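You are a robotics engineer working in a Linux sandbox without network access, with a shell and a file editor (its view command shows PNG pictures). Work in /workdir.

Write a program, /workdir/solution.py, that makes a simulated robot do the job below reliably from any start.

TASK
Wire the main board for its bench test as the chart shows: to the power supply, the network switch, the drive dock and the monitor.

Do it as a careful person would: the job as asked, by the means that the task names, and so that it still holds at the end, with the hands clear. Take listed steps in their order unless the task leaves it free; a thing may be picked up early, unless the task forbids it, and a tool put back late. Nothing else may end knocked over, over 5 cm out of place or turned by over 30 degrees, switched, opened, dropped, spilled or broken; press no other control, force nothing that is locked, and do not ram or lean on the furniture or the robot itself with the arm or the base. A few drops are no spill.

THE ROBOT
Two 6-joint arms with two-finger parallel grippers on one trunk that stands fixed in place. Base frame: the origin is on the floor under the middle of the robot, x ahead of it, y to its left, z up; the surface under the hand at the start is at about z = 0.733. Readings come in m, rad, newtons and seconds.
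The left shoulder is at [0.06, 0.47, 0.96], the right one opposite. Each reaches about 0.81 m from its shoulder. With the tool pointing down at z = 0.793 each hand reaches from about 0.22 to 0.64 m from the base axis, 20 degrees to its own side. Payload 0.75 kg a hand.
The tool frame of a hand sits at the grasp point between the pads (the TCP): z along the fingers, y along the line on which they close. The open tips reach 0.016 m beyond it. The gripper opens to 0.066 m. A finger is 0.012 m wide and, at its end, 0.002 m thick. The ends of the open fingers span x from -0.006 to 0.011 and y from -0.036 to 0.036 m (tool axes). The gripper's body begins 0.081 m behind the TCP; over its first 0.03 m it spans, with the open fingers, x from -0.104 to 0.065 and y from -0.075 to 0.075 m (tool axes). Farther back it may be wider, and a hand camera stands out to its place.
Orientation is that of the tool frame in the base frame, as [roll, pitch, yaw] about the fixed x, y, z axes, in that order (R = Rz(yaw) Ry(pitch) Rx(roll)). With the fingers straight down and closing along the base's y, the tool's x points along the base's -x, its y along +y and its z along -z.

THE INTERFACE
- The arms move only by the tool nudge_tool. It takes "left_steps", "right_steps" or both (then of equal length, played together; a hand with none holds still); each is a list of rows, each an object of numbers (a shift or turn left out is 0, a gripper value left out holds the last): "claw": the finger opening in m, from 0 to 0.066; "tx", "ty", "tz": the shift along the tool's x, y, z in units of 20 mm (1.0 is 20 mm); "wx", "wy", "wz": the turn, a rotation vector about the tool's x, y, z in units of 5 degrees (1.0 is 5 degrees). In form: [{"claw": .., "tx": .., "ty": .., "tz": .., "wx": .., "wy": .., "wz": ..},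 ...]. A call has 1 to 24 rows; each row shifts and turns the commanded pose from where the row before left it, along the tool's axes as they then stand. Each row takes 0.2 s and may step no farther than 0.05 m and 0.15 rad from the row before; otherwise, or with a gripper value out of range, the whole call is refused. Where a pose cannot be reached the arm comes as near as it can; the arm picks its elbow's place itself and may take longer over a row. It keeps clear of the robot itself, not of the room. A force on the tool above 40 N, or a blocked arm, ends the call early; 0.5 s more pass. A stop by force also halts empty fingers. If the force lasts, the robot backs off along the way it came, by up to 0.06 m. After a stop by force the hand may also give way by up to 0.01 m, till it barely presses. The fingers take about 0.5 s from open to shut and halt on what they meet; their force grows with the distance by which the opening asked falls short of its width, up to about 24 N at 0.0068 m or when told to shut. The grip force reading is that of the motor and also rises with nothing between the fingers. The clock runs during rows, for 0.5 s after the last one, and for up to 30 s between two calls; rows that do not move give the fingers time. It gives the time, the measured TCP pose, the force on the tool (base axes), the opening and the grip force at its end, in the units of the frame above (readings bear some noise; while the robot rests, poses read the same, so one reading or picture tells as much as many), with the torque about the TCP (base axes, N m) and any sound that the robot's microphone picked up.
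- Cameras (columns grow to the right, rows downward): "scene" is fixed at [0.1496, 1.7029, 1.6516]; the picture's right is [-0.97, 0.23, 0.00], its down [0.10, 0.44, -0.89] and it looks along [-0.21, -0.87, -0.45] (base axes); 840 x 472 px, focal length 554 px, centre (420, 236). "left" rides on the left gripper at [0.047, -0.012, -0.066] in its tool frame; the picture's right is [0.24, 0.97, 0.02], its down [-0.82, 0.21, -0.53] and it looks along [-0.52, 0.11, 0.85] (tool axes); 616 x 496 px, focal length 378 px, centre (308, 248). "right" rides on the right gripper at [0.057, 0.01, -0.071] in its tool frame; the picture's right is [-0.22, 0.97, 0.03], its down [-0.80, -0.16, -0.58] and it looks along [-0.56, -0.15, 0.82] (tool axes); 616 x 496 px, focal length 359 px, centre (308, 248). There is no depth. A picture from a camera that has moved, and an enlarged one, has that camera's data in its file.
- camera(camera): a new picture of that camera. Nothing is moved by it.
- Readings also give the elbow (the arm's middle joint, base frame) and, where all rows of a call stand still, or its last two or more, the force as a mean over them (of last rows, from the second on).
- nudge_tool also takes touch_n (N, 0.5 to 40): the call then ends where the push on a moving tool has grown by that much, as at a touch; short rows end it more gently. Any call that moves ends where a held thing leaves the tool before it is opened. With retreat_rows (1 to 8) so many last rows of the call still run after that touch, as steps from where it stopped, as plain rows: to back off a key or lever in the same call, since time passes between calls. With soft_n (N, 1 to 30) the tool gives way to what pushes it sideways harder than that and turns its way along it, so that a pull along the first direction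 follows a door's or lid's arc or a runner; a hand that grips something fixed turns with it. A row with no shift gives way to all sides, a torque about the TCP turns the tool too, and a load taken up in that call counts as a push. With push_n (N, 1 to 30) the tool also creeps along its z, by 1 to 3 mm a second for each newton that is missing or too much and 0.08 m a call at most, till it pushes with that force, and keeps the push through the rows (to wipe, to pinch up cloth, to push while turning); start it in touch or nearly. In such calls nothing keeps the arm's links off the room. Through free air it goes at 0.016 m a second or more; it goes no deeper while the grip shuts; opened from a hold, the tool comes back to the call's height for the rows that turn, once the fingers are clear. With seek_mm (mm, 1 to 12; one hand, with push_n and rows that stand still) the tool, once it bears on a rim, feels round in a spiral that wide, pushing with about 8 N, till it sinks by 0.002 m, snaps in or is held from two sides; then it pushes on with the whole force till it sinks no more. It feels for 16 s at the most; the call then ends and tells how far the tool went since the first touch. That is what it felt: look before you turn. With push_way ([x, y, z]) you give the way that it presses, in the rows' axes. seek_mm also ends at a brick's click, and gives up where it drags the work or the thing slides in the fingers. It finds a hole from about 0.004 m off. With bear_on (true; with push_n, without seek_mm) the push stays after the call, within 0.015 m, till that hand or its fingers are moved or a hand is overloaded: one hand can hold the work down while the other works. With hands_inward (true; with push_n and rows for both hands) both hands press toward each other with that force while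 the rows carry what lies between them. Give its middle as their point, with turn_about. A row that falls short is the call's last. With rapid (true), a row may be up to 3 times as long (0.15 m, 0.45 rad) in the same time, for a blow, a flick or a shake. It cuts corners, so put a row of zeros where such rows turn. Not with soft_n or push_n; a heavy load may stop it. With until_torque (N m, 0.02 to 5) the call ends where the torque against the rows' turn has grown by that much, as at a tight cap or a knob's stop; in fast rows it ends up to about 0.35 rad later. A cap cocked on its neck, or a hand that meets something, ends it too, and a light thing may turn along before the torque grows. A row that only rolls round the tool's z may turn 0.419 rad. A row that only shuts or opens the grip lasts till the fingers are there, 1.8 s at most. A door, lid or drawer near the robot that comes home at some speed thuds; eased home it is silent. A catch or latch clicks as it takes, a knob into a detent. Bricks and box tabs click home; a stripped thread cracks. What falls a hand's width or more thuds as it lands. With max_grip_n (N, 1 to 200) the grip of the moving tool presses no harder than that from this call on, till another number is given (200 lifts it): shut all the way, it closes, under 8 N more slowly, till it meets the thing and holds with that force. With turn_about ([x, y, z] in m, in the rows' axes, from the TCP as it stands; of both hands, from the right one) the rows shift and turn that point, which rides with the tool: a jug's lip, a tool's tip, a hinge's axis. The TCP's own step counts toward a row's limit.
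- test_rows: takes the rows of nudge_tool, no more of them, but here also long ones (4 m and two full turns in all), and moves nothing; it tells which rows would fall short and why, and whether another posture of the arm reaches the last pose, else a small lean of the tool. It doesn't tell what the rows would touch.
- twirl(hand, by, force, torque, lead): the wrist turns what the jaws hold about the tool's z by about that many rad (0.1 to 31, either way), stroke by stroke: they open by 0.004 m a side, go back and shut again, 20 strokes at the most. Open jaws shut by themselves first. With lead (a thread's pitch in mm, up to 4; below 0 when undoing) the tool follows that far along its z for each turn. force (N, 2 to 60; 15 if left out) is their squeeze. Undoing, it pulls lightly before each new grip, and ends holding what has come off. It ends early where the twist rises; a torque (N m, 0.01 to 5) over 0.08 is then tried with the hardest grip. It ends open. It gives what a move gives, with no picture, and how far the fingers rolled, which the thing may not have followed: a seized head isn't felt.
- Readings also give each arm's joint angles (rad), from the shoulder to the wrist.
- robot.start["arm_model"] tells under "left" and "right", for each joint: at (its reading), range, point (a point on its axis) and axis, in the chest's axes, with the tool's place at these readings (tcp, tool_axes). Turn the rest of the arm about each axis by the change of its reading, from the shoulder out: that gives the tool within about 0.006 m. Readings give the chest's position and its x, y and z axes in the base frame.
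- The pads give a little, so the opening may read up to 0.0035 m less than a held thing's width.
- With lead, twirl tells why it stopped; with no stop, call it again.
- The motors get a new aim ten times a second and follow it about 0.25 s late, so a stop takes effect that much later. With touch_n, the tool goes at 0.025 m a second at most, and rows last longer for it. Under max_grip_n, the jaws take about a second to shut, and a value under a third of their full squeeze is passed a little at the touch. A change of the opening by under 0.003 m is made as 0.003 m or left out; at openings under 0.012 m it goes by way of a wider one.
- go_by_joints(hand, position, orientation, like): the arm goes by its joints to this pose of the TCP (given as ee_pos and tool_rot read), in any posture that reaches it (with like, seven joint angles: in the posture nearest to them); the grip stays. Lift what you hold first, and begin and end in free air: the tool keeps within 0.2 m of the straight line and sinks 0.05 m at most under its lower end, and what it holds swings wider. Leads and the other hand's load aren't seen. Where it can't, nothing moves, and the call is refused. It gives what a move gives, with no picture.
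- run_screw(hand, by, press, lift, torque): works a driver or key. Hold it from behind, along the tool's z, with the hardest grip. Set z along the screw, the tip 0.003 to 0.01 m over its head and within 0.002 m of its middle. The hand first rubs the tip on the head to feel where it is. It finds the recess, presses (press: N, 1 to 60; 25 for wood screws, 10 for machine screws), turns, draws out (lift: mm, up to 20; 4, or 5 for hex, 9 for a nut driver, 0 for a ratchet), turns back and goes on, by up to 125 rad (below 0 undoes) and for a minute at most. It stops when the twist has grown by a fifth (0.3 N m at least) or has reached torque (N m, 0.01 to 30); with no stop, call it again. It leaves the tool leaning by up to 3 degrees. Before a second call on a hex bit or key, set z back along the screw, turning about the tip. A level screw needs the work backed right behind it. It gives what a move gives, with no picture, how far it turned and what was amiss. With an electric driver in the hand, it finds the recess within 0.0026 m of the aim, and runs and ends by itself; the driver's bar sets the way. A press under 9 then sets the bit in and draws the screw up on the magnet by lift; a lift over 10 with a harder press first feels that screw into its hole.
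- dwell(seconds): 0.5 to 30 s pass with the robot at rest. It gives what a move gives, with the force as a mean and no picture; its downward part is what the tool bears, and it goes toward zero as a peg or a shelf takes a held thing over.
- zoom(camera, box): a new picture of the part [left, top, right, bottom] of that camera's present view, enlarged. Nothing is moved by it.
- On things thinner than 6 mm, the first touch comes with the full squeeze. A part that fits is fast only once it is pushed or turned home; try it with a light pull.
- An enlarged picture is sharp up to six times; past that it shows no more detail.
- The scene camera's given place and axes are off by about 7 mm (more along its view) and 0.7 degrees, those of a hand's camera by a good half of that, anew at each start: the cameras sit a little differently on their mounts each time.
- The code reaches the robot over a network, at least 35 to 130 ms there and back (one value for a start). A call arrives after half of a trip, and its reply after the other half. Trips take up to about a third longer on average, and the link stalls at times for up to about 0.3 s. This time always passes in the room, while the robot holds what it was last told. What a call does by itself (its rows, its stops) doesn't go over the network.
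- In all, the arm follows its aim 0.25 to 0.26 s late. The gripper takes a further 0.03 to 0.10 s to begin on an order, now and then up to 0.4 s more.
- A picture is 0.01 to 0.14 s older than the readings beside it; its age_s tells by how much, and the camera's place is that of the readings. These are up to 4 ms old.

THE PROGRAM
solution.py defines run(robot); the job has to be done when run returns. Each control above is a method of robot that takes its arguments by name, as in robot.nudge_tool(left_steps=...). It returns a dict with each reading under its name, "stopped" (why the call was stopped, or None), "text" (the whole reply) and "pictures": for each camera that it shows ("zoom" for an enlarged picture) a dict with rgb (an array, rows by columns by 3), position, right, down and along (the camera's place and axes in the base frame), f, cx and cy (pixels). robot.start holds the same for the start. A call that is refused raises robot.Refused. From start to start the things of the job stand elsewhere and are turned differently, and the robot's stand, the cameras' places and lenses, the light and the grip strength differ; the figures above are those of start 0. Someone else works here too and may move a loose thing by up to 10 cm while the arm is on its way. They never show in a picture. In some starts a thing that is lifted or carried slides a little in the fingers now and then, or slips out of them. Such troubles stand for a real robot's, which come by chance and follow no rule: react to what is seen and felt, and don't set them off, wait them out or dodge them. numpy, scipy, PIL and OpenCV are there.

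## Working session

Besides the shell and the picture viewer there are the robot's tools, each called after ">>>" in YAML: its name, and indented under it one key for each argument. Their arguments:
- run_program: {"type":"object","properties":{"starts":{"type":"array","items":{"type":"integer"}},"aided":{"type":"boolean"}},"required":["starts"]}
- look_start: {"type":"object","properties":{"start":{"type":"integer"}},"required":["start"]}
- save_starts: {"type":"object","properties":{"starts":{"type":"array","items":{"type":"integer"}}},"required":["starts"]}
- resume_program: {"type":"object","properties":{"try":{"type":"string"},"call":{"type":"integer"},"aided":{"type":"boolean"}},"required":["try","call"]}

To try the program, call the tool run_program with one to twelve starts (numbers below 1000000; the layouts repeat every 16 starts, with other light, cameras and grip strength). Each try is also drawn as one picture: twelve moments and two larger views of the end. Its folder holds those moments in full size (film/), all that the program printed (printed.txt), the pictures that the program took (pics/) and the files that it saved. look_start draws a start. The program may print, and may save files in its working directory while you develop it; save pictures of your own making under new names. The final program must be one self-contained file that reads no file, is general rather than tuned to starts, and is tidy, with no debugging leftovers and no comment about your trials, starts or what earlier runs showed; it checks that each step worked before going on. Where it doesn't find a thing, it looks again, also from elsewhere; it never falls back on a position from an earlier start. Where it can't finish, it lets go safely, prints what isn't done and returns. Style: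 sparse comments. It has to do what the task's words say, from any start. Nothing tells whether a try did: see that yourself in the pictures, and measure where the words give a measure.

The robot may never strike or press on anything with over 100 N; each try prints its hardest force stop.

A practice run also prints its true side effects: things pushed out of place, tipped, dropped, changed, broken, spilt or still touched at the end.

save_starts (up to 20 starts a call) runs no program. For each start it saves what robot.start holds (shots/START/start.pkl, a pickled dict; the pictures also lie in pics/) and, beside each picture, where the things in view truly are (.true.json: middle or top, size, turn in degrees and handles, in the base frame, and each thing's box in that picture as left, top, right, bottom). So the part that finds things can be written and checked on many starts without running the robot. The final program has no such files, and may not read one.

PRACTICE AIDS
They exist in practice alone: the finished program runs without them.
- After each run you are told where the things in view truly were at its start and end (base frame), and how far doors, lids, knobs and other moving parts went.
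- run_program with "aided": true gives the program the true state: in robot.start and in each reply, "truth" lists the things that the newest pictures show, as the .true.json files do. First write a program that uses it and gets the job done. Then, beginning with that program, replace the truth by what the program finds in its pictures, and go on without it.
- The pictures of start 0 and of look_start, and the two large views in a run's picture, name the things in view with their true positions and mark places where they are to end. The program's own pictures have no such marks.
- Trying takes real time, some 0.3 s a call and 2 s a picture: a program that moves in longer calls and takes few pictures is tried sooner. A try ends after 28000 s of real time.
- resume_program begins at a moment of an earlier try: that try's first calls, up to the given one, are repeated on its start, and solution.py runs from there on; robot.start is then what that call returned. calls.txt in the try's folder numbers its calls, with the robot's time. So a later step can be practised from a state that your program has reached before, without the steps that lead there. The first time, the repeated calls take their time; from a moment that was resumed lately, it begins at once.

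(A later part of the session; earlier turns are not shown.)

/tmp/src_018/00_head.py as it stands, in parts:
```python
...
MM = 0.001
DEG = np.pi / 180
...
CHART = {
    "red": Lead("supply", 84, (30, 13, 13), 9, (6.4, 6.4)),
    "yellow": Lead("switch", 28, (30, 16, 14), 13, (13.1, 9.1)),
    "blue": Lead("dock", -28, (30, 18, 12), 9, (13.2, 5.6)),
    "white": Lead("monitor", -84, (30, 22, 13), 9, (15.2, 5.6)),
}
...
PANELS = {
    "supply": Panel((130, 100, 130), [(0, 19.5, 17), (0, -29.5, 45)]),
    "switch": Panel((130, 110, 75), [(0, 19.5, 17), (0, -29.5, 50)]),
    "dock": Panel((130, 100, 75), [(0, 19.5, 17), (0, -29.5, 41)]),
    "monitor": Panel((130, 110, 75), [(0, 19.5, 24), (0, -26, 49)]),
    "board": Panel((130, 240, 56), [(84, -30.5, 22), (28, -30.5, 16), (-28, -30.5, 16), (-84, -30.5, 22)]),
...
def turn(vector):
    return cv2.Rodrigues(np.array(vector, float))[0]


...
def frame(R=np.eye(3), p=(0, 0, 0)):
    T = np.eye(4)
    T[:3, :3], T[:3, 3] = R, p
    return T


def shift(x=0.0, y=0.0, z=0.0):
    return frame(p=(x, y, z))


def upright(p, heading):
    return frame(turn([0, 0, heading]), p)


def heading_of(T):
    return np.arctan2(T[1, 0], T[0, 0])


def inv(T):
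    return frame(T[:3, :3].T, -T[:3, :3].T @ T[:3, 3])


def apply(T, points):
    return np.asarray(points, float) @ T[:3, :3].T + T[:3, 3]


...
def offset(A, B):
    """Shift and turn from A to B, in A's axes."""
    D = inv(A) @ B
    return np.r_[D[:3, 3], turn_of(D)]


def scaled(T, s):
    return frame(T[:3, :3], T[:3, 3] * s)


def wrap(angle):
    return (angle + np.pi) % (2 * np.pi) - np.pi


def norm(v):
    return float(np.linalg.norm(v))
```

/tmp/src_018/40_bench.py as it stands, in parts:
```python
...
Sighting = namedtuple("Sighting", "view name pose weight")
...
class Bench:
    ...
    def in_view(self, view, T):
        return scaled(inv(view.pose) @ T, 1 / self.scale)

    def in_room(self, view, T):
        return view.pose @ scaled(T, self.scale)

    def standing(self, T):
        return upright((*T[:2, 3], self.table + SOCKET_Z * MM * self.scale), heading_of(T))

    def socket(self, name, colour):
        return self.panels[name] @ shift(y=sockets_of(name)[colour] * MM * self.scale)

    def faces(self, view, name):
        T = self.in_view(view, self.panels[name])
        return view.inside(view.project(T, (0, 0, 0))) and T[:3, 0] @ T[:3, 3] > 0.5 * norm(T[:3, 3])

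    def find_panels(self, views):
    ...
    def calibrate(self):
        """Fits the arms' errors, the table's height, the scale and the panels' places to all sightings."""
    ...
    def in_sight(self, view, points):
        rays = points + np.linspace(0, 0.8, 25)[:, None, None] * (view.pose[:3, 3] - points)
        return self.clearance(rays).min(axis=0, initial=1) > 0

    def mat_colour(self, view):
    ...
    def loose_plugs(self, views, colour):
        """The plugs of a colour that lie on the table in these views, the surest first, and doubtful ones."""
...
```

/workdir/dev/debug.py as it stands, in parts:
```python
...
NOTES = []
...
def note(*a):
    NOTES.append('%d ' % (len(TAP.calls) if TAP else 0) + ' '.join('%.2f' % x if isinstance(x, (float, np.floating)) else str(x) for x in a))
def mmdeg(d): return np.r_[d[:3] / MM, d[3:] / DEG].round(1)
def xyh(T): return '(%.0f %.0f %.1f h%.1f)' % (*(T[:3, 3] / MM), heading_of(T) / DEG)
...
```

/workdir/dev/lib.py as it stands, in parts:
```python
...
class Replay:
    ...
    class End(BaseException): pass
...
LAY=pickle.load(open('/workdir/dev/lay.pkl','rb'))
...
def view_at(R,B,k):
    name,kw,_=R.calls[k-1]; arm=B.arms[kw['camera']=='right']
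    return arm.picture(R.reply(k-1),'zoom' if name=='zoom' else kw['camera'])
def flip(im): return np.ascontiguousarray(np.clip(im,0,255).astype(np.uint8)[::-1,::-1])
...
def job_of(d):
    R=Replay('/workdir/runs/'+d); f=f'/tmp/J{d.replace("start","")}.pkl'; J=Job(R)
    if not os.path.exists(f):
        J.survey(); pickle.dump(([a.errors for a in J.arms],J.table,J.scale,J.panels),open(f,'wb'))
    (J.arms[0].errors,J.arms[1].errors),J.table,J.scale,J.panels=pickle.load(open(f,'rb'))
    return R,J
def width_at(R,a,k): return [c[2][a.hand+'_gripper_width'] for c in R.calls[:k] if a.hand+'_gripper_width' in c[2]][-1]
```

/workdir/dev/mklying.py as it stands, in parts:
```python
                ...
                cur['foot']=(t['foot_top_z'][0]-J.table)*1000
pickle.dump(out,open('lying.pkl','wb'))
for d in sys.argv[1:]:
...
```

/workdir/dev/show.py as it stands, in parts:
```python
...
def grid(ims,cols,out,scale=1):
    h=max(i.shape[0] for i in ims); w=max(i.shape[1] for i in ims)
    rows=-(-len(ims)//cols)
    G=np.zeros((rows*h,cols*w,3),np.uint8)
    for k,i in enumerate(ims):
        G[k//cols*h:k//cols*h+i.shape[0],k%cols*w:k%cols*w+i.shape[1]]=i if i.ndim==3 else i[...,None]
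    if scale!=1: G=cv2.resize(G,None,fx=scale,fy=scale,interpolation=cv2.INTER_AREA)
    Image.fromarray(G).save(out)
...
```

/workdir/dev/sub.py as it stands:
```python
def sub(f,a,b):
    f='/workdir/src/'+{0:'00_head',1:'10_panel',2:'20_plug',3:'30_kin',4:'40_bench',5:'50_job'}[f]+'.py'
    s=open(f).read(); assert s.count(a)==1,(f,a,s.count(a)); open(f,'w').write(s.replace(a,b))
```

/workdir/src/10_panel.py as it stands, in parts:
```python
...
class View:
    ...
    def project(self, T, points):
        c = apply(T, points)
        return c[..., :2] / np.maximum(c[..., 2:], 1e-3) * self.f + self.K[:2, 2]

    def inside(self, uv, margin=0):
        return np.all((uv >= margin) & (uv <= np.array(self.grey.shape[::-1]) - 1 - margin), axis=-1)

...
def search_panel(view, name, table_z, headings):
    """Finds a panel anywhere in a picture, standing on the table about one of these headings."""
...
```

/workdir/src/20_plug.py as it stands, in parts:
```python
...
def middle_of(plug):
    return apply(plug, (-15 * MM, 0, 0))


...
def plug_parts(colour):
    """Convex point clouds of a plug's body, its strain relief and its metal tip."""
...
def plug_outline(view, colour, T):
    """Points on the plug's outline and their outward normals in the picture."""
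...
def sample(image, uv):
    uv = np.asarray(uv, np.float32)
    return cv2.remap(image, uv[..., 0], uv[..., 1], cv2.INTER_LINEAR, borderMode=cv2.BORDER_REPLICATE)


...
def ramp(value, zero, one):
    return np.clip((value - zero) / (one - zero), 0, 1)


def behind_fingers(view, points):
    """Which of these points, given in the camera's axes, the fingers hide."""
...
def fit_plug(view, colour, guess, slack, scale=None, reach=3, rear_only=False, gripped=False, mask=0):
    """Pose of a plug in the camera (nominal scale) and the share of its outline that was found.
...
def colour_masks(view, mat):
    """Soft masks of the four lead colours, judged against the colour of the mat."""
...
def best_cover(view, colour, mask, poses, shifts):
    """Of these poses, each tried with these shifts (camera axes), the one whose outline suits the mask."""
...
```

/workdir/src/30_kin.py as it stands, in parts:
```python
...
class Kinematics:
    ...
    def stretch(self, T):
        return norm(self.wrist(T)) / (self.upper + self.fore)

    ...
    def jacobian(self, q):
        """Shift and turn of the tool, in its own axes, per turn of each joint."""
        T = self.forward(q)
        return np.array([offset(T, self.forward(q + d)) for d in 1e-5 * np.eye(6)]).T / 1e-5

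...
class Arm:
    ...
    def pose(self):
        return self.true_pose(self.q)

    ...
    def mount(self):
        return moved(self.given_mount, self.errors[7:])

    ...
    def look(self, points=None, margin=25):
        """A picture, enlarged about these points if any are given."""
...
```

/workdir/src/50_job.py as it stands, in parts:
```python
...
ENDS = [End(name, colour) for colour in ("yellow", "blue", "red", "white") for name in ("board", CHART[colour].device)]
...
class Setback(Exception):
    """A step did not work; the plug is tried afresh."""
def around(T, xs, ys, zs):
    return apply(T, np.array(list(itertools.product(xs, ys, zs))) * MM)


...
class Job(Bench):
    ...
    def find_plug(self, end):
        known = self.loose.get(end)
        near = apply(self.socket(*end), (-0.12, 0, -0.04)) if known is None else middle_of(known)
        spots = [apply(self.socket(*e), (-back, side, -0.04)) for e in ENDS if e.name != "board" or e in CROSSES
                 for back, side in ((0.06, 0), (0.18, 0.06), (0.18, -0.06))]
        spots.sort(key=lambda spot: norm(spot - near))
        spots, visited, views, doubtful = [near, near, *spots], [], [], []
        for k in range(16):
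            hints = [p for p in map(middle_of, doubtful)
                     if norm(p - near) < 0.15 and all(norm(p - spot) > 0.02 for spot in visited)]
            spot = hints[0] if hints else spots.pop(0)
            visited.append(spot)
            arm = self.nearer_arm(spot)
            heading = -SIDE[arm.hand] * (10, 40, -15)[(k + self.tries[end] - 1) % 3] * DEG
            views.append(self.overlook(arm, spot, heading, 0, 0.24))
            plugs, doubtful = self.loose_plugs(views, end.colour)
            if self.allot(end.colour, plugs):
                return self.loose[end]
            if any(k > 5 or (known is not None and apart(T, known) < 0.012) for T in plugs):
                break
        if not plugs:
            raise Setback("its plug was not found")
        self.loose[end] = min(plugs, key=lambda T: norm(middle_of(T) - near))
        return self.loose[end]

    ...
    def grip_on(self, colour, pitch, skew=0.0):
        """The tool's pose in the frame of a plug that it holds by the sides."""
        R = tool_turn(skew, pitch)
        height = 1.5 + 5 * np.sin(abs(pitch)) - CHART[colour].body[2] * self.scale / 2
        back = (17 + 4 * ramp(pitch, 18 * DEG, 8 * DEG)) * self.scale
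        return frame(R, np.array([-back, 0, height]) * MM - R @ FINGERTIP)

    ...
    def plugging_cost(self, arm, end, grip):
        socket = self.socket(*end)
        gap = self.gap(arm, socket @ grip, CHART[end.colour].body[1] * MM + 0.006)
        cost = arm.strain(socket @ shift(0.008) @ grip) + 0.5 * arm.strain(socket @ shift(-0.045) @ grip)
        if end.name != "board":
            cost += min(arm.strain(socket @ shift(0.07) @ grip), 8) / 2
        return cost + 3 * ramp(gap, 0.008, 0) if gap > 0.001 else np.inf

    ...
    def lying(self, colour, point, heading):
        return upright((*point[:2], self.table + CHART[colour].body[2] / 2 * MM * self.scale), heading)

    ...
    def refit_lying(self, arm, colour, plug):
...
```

```bash
cd /workdir/dev; cat > t.py <<'E'
exec(open('lib.py').read())
R,J=job_of('018_start8'); k=J.arms[0].kin; print(k.upper,k.fore,k.hand,k.upper_zero)
P0=J.panels['board']
for dv in ((0,0,0),(.036,-.013,-5)):
    J.panels['board']=P0@upright((dv[0],dv[1],0),dv[2]*DEG); S=J.socket('board','white'); print(xyh(S))
    for a in J.arms:
        print(a.hand,[(p,'%.3f'%a.kin.stretch(S@J.grip_on('white',p*DEG)),'%.1f'%J.plugging_cost(a,End('board','white'),J.grip_on('white',p*DEG))) for p in (25,30,35,40,45,50)],
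          [round((J.lying('white',(0,0),0)@J.grip_on('white',p*DEG)@a.mount)[2,3]*1e3-J.table*1e3) for p in (35,40,45,50)])
# worst reach per layout with the board at the rail
R=Replay('../runs/013_start0')
for k in range(16):
    P=LAY[k][0]
    if 'board' not in P: continue
    J=Job(R); J.panels=dict(P); J.table=min(p['foot_top_z'][0] for p in LAY[k][1]); J.scale=(P['board'][2,3]-J.table)/.044
    print(k,[(e.colour[0]+e.name[:2],'%.3f'%s) for e in ENDS if e.name in P and (s:=min(a.kin.stretch(J.socket(*e)@shift(.03)@J.grip_on(e.colour,35*DEG)) for a in J.arms))>.95])
E
python3 t.py | tr -d "'(),"; python3 s.py 018_start8 | tail -9 | cut -c1-110 | head -4
```

```text
0.3058875283498822 0.2999630810616533 0.1997181514034215 1.3746577610130875
566 35 780.2 h10.6
left [25 1.002 inf 30 0.988 inf 35 0.976 inf 40 0.964 3.8 45 0.955 2.7 50 0.947 2.3] [51 43 35 26]
right [25 1.043 inf 30 1.021 inf 35 1.002 inf 40 0.983 inf 45 0.967 inf 50 0.953 3.9] [50 43 35 27]
597 28 780.2 h5.6
left [25 1.033 inf 30 1.016 inf 35 1.001 inf 40 0.987 inf 45 0.975 inf 50 0.964 inf] [51 43 35 26]
right [25 1.077 inf 30 1.057 inf 35 1.038 inf 40 1.021 inf 45 1.005 inf 50 0.992 inf] [50 43 35 27]
0 [rbo 0.974]
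1 [ybo 0.970]
2 [bbo 0.961]
3 []
4 [rbo 0.970]
5 []
6 []
7 [bbo 0.985]
8 [bdo 0.975 wbo 0.995]
9 []
10 [ybo 0.965]
11 [bbo 0.960]
12 []
13 [rbo 0.978]
15 [ybo 0.968]
1020 board-white looks:1 @1023 SETBACK the plug lies where it cannot be taken
1023 supply-red looks:6 @1036 SETBACK the plug lies where it cannot be taken
1036 board-white looks:1 @1039 SETBACK the plug lies where it cannot be taken
1079 supply-red looks:9 @1097 SETBACK the plug lies where it cannot be taken
```

```bash
cd /workdir/dev; cp -r ../src /tmp/src_021; python3 - <<'E'
from sub import sub
sub(4,'''                        self.panels[name] = self.standing(self.in_room(view, fit[0]))
        for view in views:
            for name, panel in self.panels.items():
                fit = self.faces(view, name) and search_panel(view, name, self.table, [heading_of(panel)])
                if fit:
                    J = view.jacobian(*fit[:2]).reshape(-1, 6)
                    scatter = np.diag([0.0004 + 0.002 * fit[0][2, 3]] * 3 + [0.003] * 3) ** 2
                    weight = np.linalg.inv(np.linalg.cholesky(0.25 ** 2 * np.linalg.inv(J.T @ J) + scatter))
                    self.sightings.append(Sighting(view, name, fit[0], weight))
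''','''                        self.panels[name] = self.standing(self.in_room(view, fit[0]))

    def sight_panels(self):
        known = {(s.view, s.name) for s in self.sightings}
        for view, (name, panel) in itertools.product(self.views, self.panels.items()):
            if (view, name) not in known and self.faces(view, name):
                if fit := search_panel(view, name, self.table, [heading_of(panel)]):
                    J = view.jacobian(*fit[:2]).reshape(-1, 6)
                    scatter = np.diag([0.0004 + 0.002 * fit[0][2, 3]] * 3 + [0.003] * 3) ** 2
                    weight = np.linalg.inv(np.linalg.cholesky(0.25 ** 2 * np.linalg.inv(J.T @ J) + scatter))
                    self.sightings.append(Sighting(view, name, fit[0], weight))
''')
sub(4,'''            if len(self.panels) == len(PANELS):
                self.calibrate()
                note("survey", self.table / MM, self.scale * 100, Counter(s.view.arm.hand[0] + s.name for s in self.sightings).most_common(), len(self.tips))  #D
                note({name: xyh(T) for name, T in self.panels.items()})  #D
                return True
        return False
''','''            for _ in range(2 * bool(self.panels)):
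                self.sight_panels()
                self.calibrate()
                self.find_panels(views)
            note("survey", self.table / MM, self.scale * 100, Counter(s.view.arm.hand[0] + s.name for s in self.sightings).most_common(), len(self.tips))  #D
            note({name: xyh(T) for name, T in self.panels.items()})  #D
            if len(self.panels) == len(PANELS) < len({(s.view.arm, s.name) for s in self.sightings}):
                break
        return len(self.panels) == len(PANELS)

    def find_mat(self):
        """Finds the mat, along whose back the rail runs, by the bare wood at its sides."""
        x, y = np.arange(0.3, 0.5, 0.004)[:, None], np.arange(-0.7, 0.7, 0.002)
        spots = np.dstack(np.broadcast_arrays(x, y, self.table))
        wood, seen = 0, 1e-3
        for view in self.views:
            uv = view.project(inv(view.pose), spots)
            rgb = (sample(view.rgb, uv) + 12) / (self.mat_colour(view) + 12)
            lit = view.inside(uv) & (rgb.max(axis=2) > 0.6)
            wood, seen = wood + lit * ramp(rgb[..., 0] / rgb[..., 2], 1.6, 2.4), seen + lit
        outer = [apply(self.panels[name], (0.065, 0, 0)) for name in ("supply", "monitor")]
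        options = []
        for slope in np.arange(-0.3, 0.3, 0.01):
            profile = np.mean([np.interp(y + slope * at, y, row) for at, row in zip(x, wood / seen)], axis=0)
            rise = np.convolve(profile, [1] * 6 + [0] + [-1] * 6, "same")
            edges = [side * rise * (abs(y + slope * p[0] - p[1] - 0.05 * side) < 0.09) for side, p in zip((1, -1), outer)]
            options.append((sum(map(max, edges)), np.arctan(slope), *y[np.argmax(edges, axis=1)]))
        _, heading, left, right = max(options)
        self.mat, self.mat_half = upright((0, (left + right) / 2, 0), heading), (left - right) / 2 * np.cos(heading)
        note("mat", _, xyh(self.mat), self.mat_half / MM)  #D
''')
sub(4,'''        """Looks over the bench with both hands, again from elsewhere if a device is missed."""''','''        """Looks over the bench, again from elsewhere if a device is missed or none is seen by both hands."""''')
sub(4,'''        self.plugged = set()
''','''        self.mat = self.mat_half = None
        self.plugged = set()
''')
E
sed -i "s/J.survey(); pickle.dump((\[a.errors for a in J.arms\],J.table,J.scale,J.panels)/J.survey(); J.find_mat(); pickle.dump(([a.errors for a in J.arms],J.table,J.scale,J.panels,J.mat,J.mat_half)/; s/J.table,J.scale,J.panels=pickle.load/J.table,J.scale,J.panels,J.mat,J.mat_half=pickle.load/" lib.py; rm -f /tmp/J0*.pkl
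cat > t.py <<'E'
exec(open('lib.py').read())
for d in sys.argv[1:]:
    t=time.time(); NOTES.clear(); R,J=job_of(d); print(d,'%.0fs'%(time.time()-t),NOTES[0],NOTES[-1],[(n,mmdeg(offset(J.mat,J.panels[n]@shift(.13*J.scale)))[[0,1,5]].round().tolist()) for n in('supply','board','monitor')])
E
(python3 t.py 014_start0 014_start1 018_start2 018_start3 & python3 t.py 018_start4 018_start5 018_start7 018_start8; wait) 2>&1 | tr -d "'(),[]" | sed 's/\.0 / /g'
```

```text
014_start0 13s 0 survey 735.46 97.66 lswitch 5 rboard 5 rmonitor 4 lsupply 3 rdock 3 lboard 1 rswitch 1 2 0 mat 7.72 0 -31 0 h-5.1 413.33 supply 637 379 -1 board 663 11 5 monitor 698 -338 0.0
014_start1 12s 0 survey 736.47 93.97 lswitch 5 rdock 5 lboard 3 rmonitor 3 rboard 3 lsupply 2 2 0 mat 8.32 0 5 0 h-6.3 412.51 supply 634 320 -35 board 652 -8 -4 monitor 663 -340 -0.0
018_start2 11s 0 survey 737.86 98.24 rdock 5 rmonitor 4 lboard 4 rboard 3 lswitch 2 lsupply 1 2 0 mat 5.03 0 2 0 h2.3 411.67 supply 601 344 -39 board 652 -11 -2 monitor 659 -340 -0.0
018_start3 10s 0 survey 744.87 94.80 rdock 5 lswitch 4 rmonitor 4 rboard 3 lboard 2 lsupply 1 ldock 1 2 0 mat 4.45 0 0 0 h3.4 411.26 supply 558 376 -5 board 611 10 6 monitor 622 -339 5.0
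018_start4 12s 0 survey 745.23 97.61 lswitch 6 rboard 5 rmonitor 3 rdock 3 lsupply 2 lboard 1 rsupply 1 2 0 mat 4.34 0 -95 0 h0 411.00 supply 584 421 52 board 669 -7 0 monitor 647 -343 2.0
018_start5 12s 0 survey 738.43 99.63 lswitch 4 rmonitor 4 rdock 4 rboard 4 lsupply 2 lboard 2 2 0 mat 6.38 0 -6 0 h2.9 411.49 supply 618 358 10 board 612 13 7 monitor 634 -337 0.0
018_start7 12s 0 survey 730.43 93.70 rdock 6 rmonitor 4 lswitch 3 lboard 3 rboard 3 lsupply 2 ldock 1 rswitch 1 2 0 mat 7.01 0 22 0 h-2.3 411.67 supply 644 396 29 board 666 4 -3 monitor 678 -337 0.0
018_start8 12s 0 survey 738.59 94.48 lboard 6 lswitch 4 rdock 4 ldock 3 rmonitor 3 lsupply 2 rboard 2 2 0 mat 3.64 0 66 0 h4.6 412.68 supply 642 395 4 board 675 16 6 monitor 714 -332 1.0
```

```bash
cd /workdir/dev; python3 - <<'E'
from sub import sub
sub(2,'''def behind_fingers(view, points):
    """Which of these points, given in the camera's axes, the fingers hide."""
    lens, points = view.arm.mount[:3, 3], apply(view.arm.mount, points)
''','''def behind_fingers(mount, opening, points):
    """Which of these points, given in the camera's axes, the fingers hide."""
    lens, points = mount[:3, 3], apply(mount, points)
''')
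sub(2,"abs(y) - view.opening / 2 / MM","abs(y) - opening / 2 / MM")
sub(2,"behind_fingers(view, apply(T, points) * scale)","behind_fingers(view.arm.mount, view.opening, apply(T, points) * scale)")
sub(2,'''def best_cover(view, colour, mask, poses, shifts):
    """Of these poses, each tried with these shifts (camera axes), the one whose outline suits the mask."""
    best = (-1, None)
''','''def best_cover(view, colour, mask, poses):
    """Of these poses, each shifted about on the table, the one whose outline suits the mask, with its score."""
    steps = np.arange(-12, 13, 2) * MM
    shifts = np.array([(x, y, 0) for x in steps for y in steps]) @ view.pose[:3, :3]
    best = (-1, None)
''')
sub(2,'''def lying_plugs(''','''def foot_of(colour, plug, scale=1.0):
    return apply(plug, np.vstack(plug_parts(colour)) * scale)[:, 2].min()


def fit_tilted(view, camera, table_z, colour, mask, near, scale=None):
    """Fits a plug that is seen about where near is, but which its lead may have lifted or rolled."""
    ray, poses = middle_of(near) - camera[:3, 3], []
    for swing, pitch, roll in itertools.product((0, 12, -12), (0, 12, 24), (0,) if colour == "red" else (0, 22, -22)):
        T = frame(turn([0, pitch * DEG, 0]) @ turn([roll * DEG, 0, 0])) @ shift(15 * MM)
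        spot = camera[:3, 3] + ray * (table_z - foot_of(colour, T) - camera[2, 3]) / ray[2]
        poses.append(inv(camera) @ upright(spot, heading_of(near) + swing * DEG) @ T)
    T = best_cover(view, colour, mask, poses)[1]
    return fit_plug(view, colour, T, (3, 3, 1.5, 0.1 if colour == "red" else 8, 6, 8), scale, mask=mask)


def lying_plugs(''')
sub(2,'''    steps = np.arange(-12, 13, 2) * MM
    shifts = np.array([(x, y, 0) for x in steps for y in steps]) @ camera[:3, :3]
    plugs = []''','''    plugs = []''')
sub(2,'''best_cover(view, colour, mask, poses, shifts)
        spots''','''best_cover(view, colour, mask, poses)
        spots''')
sub(2,'''        if quality > 0.45 or score > 0.55:
''','''        if quality < 0.8 and tilted:
            for near in (camera @ T, camera @ T @ upright((-length * MM, 0, 0), np.pi)):
                other, better = fit_tilted(view, camera, table_z, colour, mask, near)
                if better > quality + 0.08:
                    T, quality = other, better - 0.08
        if quality > 0.45 or score > 0.55:
''')
sub(2,"def lying_plugs(view, camera, table_z, colour, mask, allowed):","def lying_plugs(view, camera, table_z, colour, mask, allowed, tilted):")
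sub(4,'''        s, back = self.scale, max(panel[0, 3] for panel in self.panels.values()) + 0.06
        seen = []
        for view in views:
            if colour not in view.plugs:
                mask = colour_masks(view, self.mat_colour(view))[colour]
                view.plugs[colour] = lying_plugs(view, scaled(view.pose, 1 / s), self.table / s, colour, mask,
                                                 lambda p: (p[:, 0] * s < back) & self.in_sight(view, p * s))
''','''        def allowed(points):
            x, y, _ = apply(inv(self.mat), points * s).T
            return (x < back) & (abs(y) < self.mat_half + 0.08) & self.in_sight(view, points * s)

        s, seen = self.scale, []
        back = max(offset(self.mat, panel)[0] for panel in self.panels.values()) + 0.06
        for view in views:
            if colour not in view.plugs:
                mask = colour_masks(view, self.mat_colour(view))[colour]
                view.plugs[colour] = lying_plugs(view, scaled(view.pose, 1 / s), self.table / s, colour, mask, allowed,
                                                 tilted=view not in self.views)
''')
sub(5,'''        view = arm.look(around(plug, (-50, 20), (-22, 22), (0,)))
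        slack = (5, 5, 5, 0.1 if colour == "red" else 6, 5, 8)
        mask = colour_masks(view, self.mat_colour(view))[colour]
        T, quality = fit_plug(view, colour, self.in_view(view, plug), slack, self.scale, 4, mask=mask)
        found = self.in_room(view, T)
        note("  lying", quality, mmdeg(offset(plug, found)))  #D
        if quality < 0.5:
            raise Setback("the plug is no longer where it was seen")
        middle, flat = middle_of(found), found[2, 2] > np.cos(4 * DEG)
        above = middle[2] - self.lying(colour, middle, 0)[2, 3]
        if above < 0 or (flat and above < 0.003):
            ray = middle - view.pose[:3, 3]
            middle = middle - ray * (above - np.clip(above / 2, -0.0005, 0.0005)) / ray[2]
        return (upright(middle, heading_of(found)) if flat else frame(found[:3, :3], middle)) @ shift(15 * MM)
''','''        """The pose of a lying plug from close by, without its roll, which the closing fingers undo."""
        view, s = arm.look(around(plug, (-50, 20), (-22, 22), (0,))), self.scale
        slack = (5, 5, 5, 0.1 if colour == "red" else 6, 5, 8)
        mask = colour_masks(view, self.mat_colour(view))[colour]
        fits = [fit_plug(view, colour, self.in_view(view, plug), slack, s, 4, mask=mask)]
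        if fits[0][1] < 0.85:
            fits.append(fit_tilted(view, scaled(view.pose, 1 / s), self.table / s, colour, mask, scaled(plug, 1 / s), s))
            fits.append(fit_plug(view, colour, fits[1][0], slack, s, mask=mask))
        T, quality = max(fits, key=lambda fit: fit[1])
        found = self.in_room(view, T)
        note("  lying", quality, mmdeg(offset(plug, found)))  #D
        if quality < 0.5:
            raise Setback("the plug is no longer where it was seen")
        middle, flat = middle_of(found), found[2, 2] > np.cos(4 * DEG)
        above = middle[2] - self.lying(colour, middle, 0)[2, 3] if flat else foot_of(colour, found, s) - self.table
        if above < 0.003 * flat:
            ray = middle - view.pose[:3, 3]
            middle = middle - ray * (above - np.clip(above / 2, -0.0005, 0.0005)) / ray[2]
        pitch = 0 if flat else -np.arcsin(found[2, 0])
        return upright(middle, heading_of(found)) @ frame(turn([0, pitch, 0])) @ shift(15 * MM)
''')
E
cat > evlying.py <<'E'
exec(open('lib.py').read())
D=pickle.load(open('lying.pkl','rb')); cache={}; E=[]
for c in D[int(sys.argv[1])::2]:
    if c['miss']>.04 or c['foot']>10: continue
    if c['run'] not in cache: cache={c['run']:job_of(c['run'])}
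    R,J=cache[c['run']]; t=c['true']; col=c['colour']
    def err(T):
        p=apply(T,((CHART[col].tip-40)/2e3*J.scale,0,0)); return np.r_[(p-t['centre'])*1e3,wrap(heading_of(T)-(t['yaw']+90)*DEG)/DEG,-np.arcsin(T[2,0])/DEG-c['pitch']]
    P,dbt=J.loose_plugs([view_at(R,J,k) for k in c['find'][-3:]],col); P=[T for T in P if norm(err(T)[:2])<30]
    tag='%s:%d%s p%d r%d'%(c['run'][2:].replace('_start','_'),c['refit'][0],col[0],c['pitch'],c['roll'])
    if not P: print(tag,'not found',len(c['find']),NOTES[-1][:80]); continue
    v=view_at(R,J,c['refit'][0]); v.opening=width_at(R,v.arm,c['refit'][0]); v.arm.look=lambda *a:v
    try: T=J.refit_lying(v.arm,col,P[0])
    except Setback: print(tag,'refit failed',err(P[0]).round(),NOTES[-1]); continue
    q=float(NOTES[-1].split()[2]); e=err(T); E.append(np.r_[e,q])
    if q<.8 or abs(e[3:]).max()>5 or abs(e[2]-2)>3: print(tag,q,err(P[0]).round(),e.round())
print(len(E),np.mean(E,0),np.std(E,0))
E
(python3 evlying.py 0 > /tmp/a0 & python3 evlying.py 1 > /tmp/a1; wait) 2>&1 | tail; cat /tmp/a0 /tmp/a1 | tr -s ' '
```

```text
8_2:351y p10 r1 0.52 [ 6. -1. -1. 4. -9.] [ 3. -1. 1. 1. -1.]
8_3:1388w p13 r22 1.0 [ -4. -2. -4. -0. -14.] [-6. -1. 2. -6. -0.]
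8_3:1569w p6 r23 0.58 [-10. 1. 13. -3. 22.] [-7. -1. 6. -2. 15.]
8_4:215y p6 r0 0.75 [ 0. -5. -0. -1. -5.] [-1. -5. 1. -1. -2.]
8_4:687w p16 r17 1.0 [ 2. -2. -3. 176. -28.] [ 1. -3. 1. 174. -32.]
8_4:1375r p8 r19 0.99 [ 1. -3. -1. 16. -8.] [ 0. -3. 1. 18. -1.]
8_4:1513r p27 r15 0.91 [ 4. -4. -4. 65. -27.] [ 1. -5. 2. 51. -0.]
8_4:1740r p27 r15 refit failed [ 4. -3. -5. 65. -28.] 0 lying 0.25 [ 0.1 1.1 -3.6 0. 10.6 -0.5]
8_8:309b p0 r0 0.77 [ 4. -3. 0. -0. -0.] [ 3. -2. 1. -1. -0.]
64 [ 2.39 -1.41 1.88 3.46 -0.58 0.95] [ 4.59 2.57 0.85 22.6 4.46 0.09]
8_2:884b p0 r0 0.67 [ 2. -3. 1. -0. 0.] [ 0. -1. 1. -0. -0.]
8_2:1075w p13 r1 0.64 [ 4. -1. -2. 4. -10.] [ 1. -3. 1. -1. 1.]
8_3:1491w p7 r24 0.96 [ -4. -2. 1. 177. -12.] [ -4. -1. 2. 177. -14.]
8_4:1359r p24 r22 refit failed [ 6. -5. -7. 63. -24.] 0 lying 0.25 [ 0.7 1.5 0.4 0. 6.4 -1.3]
8_4:1410r p2 r1 1.0 [ 0. -5. 1. 178. -2.] [ -0. -4. 1. 179. -2.]
65 [ 2.03 -1.27 1.79 5.21 -0.64 0.96] [ 4.71 2.46 0.69 30.82 2.05 0.07]
```

```bash
cd /workdir/dev; cat > t.py <<'E'
exec(open('lib.py').read())
D=pickle.load(open('lying.pkl','rb')); ims=[]
def draw(v,J,col,T,crop=0):
    im=np.clip(v.rgb,0,255).astype(np.uint8); V=J.in_view(v,T); uv=v.project(V,plug_outline(v,col,V)[0])
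    c=uv.mean(0); h=np.ptp(uv,axis=0).max()*1.0; k=125/h; M=np.array([[k,0,125-k*c[0]],[0,k,125-k*c[1]]]); im=cv2.warpAffine(im,M,(250,250))
    for p in uv@M[:,:2].T+M[:,2]: cv2.circle(im,tuple(p.round().astype(int).tolist()),0,(0,255,0),-1)
    return flip(im)
for c in D:
    if (c['run'][-1],c['refit'][0]) not in (('2',351),('3',1569),('4',215),('4',687),('4',1740),('2',1075),('3',1491),('4',1410),('2',884)): continue
    R,J=job_of(c['run']); col=c['colour']; V=[view_at(R,J,k) for k in c['find'][-3:]]
    P=[T for T in J.loose_plugs(V,col)[0] if norm(middle_of(T)-c['true']['centre'])<.03]
    v=view_at(R,J,c['refit'][0]); v.opening=width_at(R,v.arm,c['refit'][0]); v.arm.look=lambda *a:v
    try: T=J.refit_lying(v.arm,col,P[0])
    except Setback: T=P[0]
    ims+=[draw(V[-1],J,col,P[0]),draw(v,J,col,T)]; cv2.putText(ims[-2],c['run'][-1]+':%d'%c['refit'][0],(3,15),0,.5,(0,255,0))
grid(ims,6,'../v/a.png',1)
E
rm -f ../v/a.png; python3 t.py
```

```text
(no output)
```

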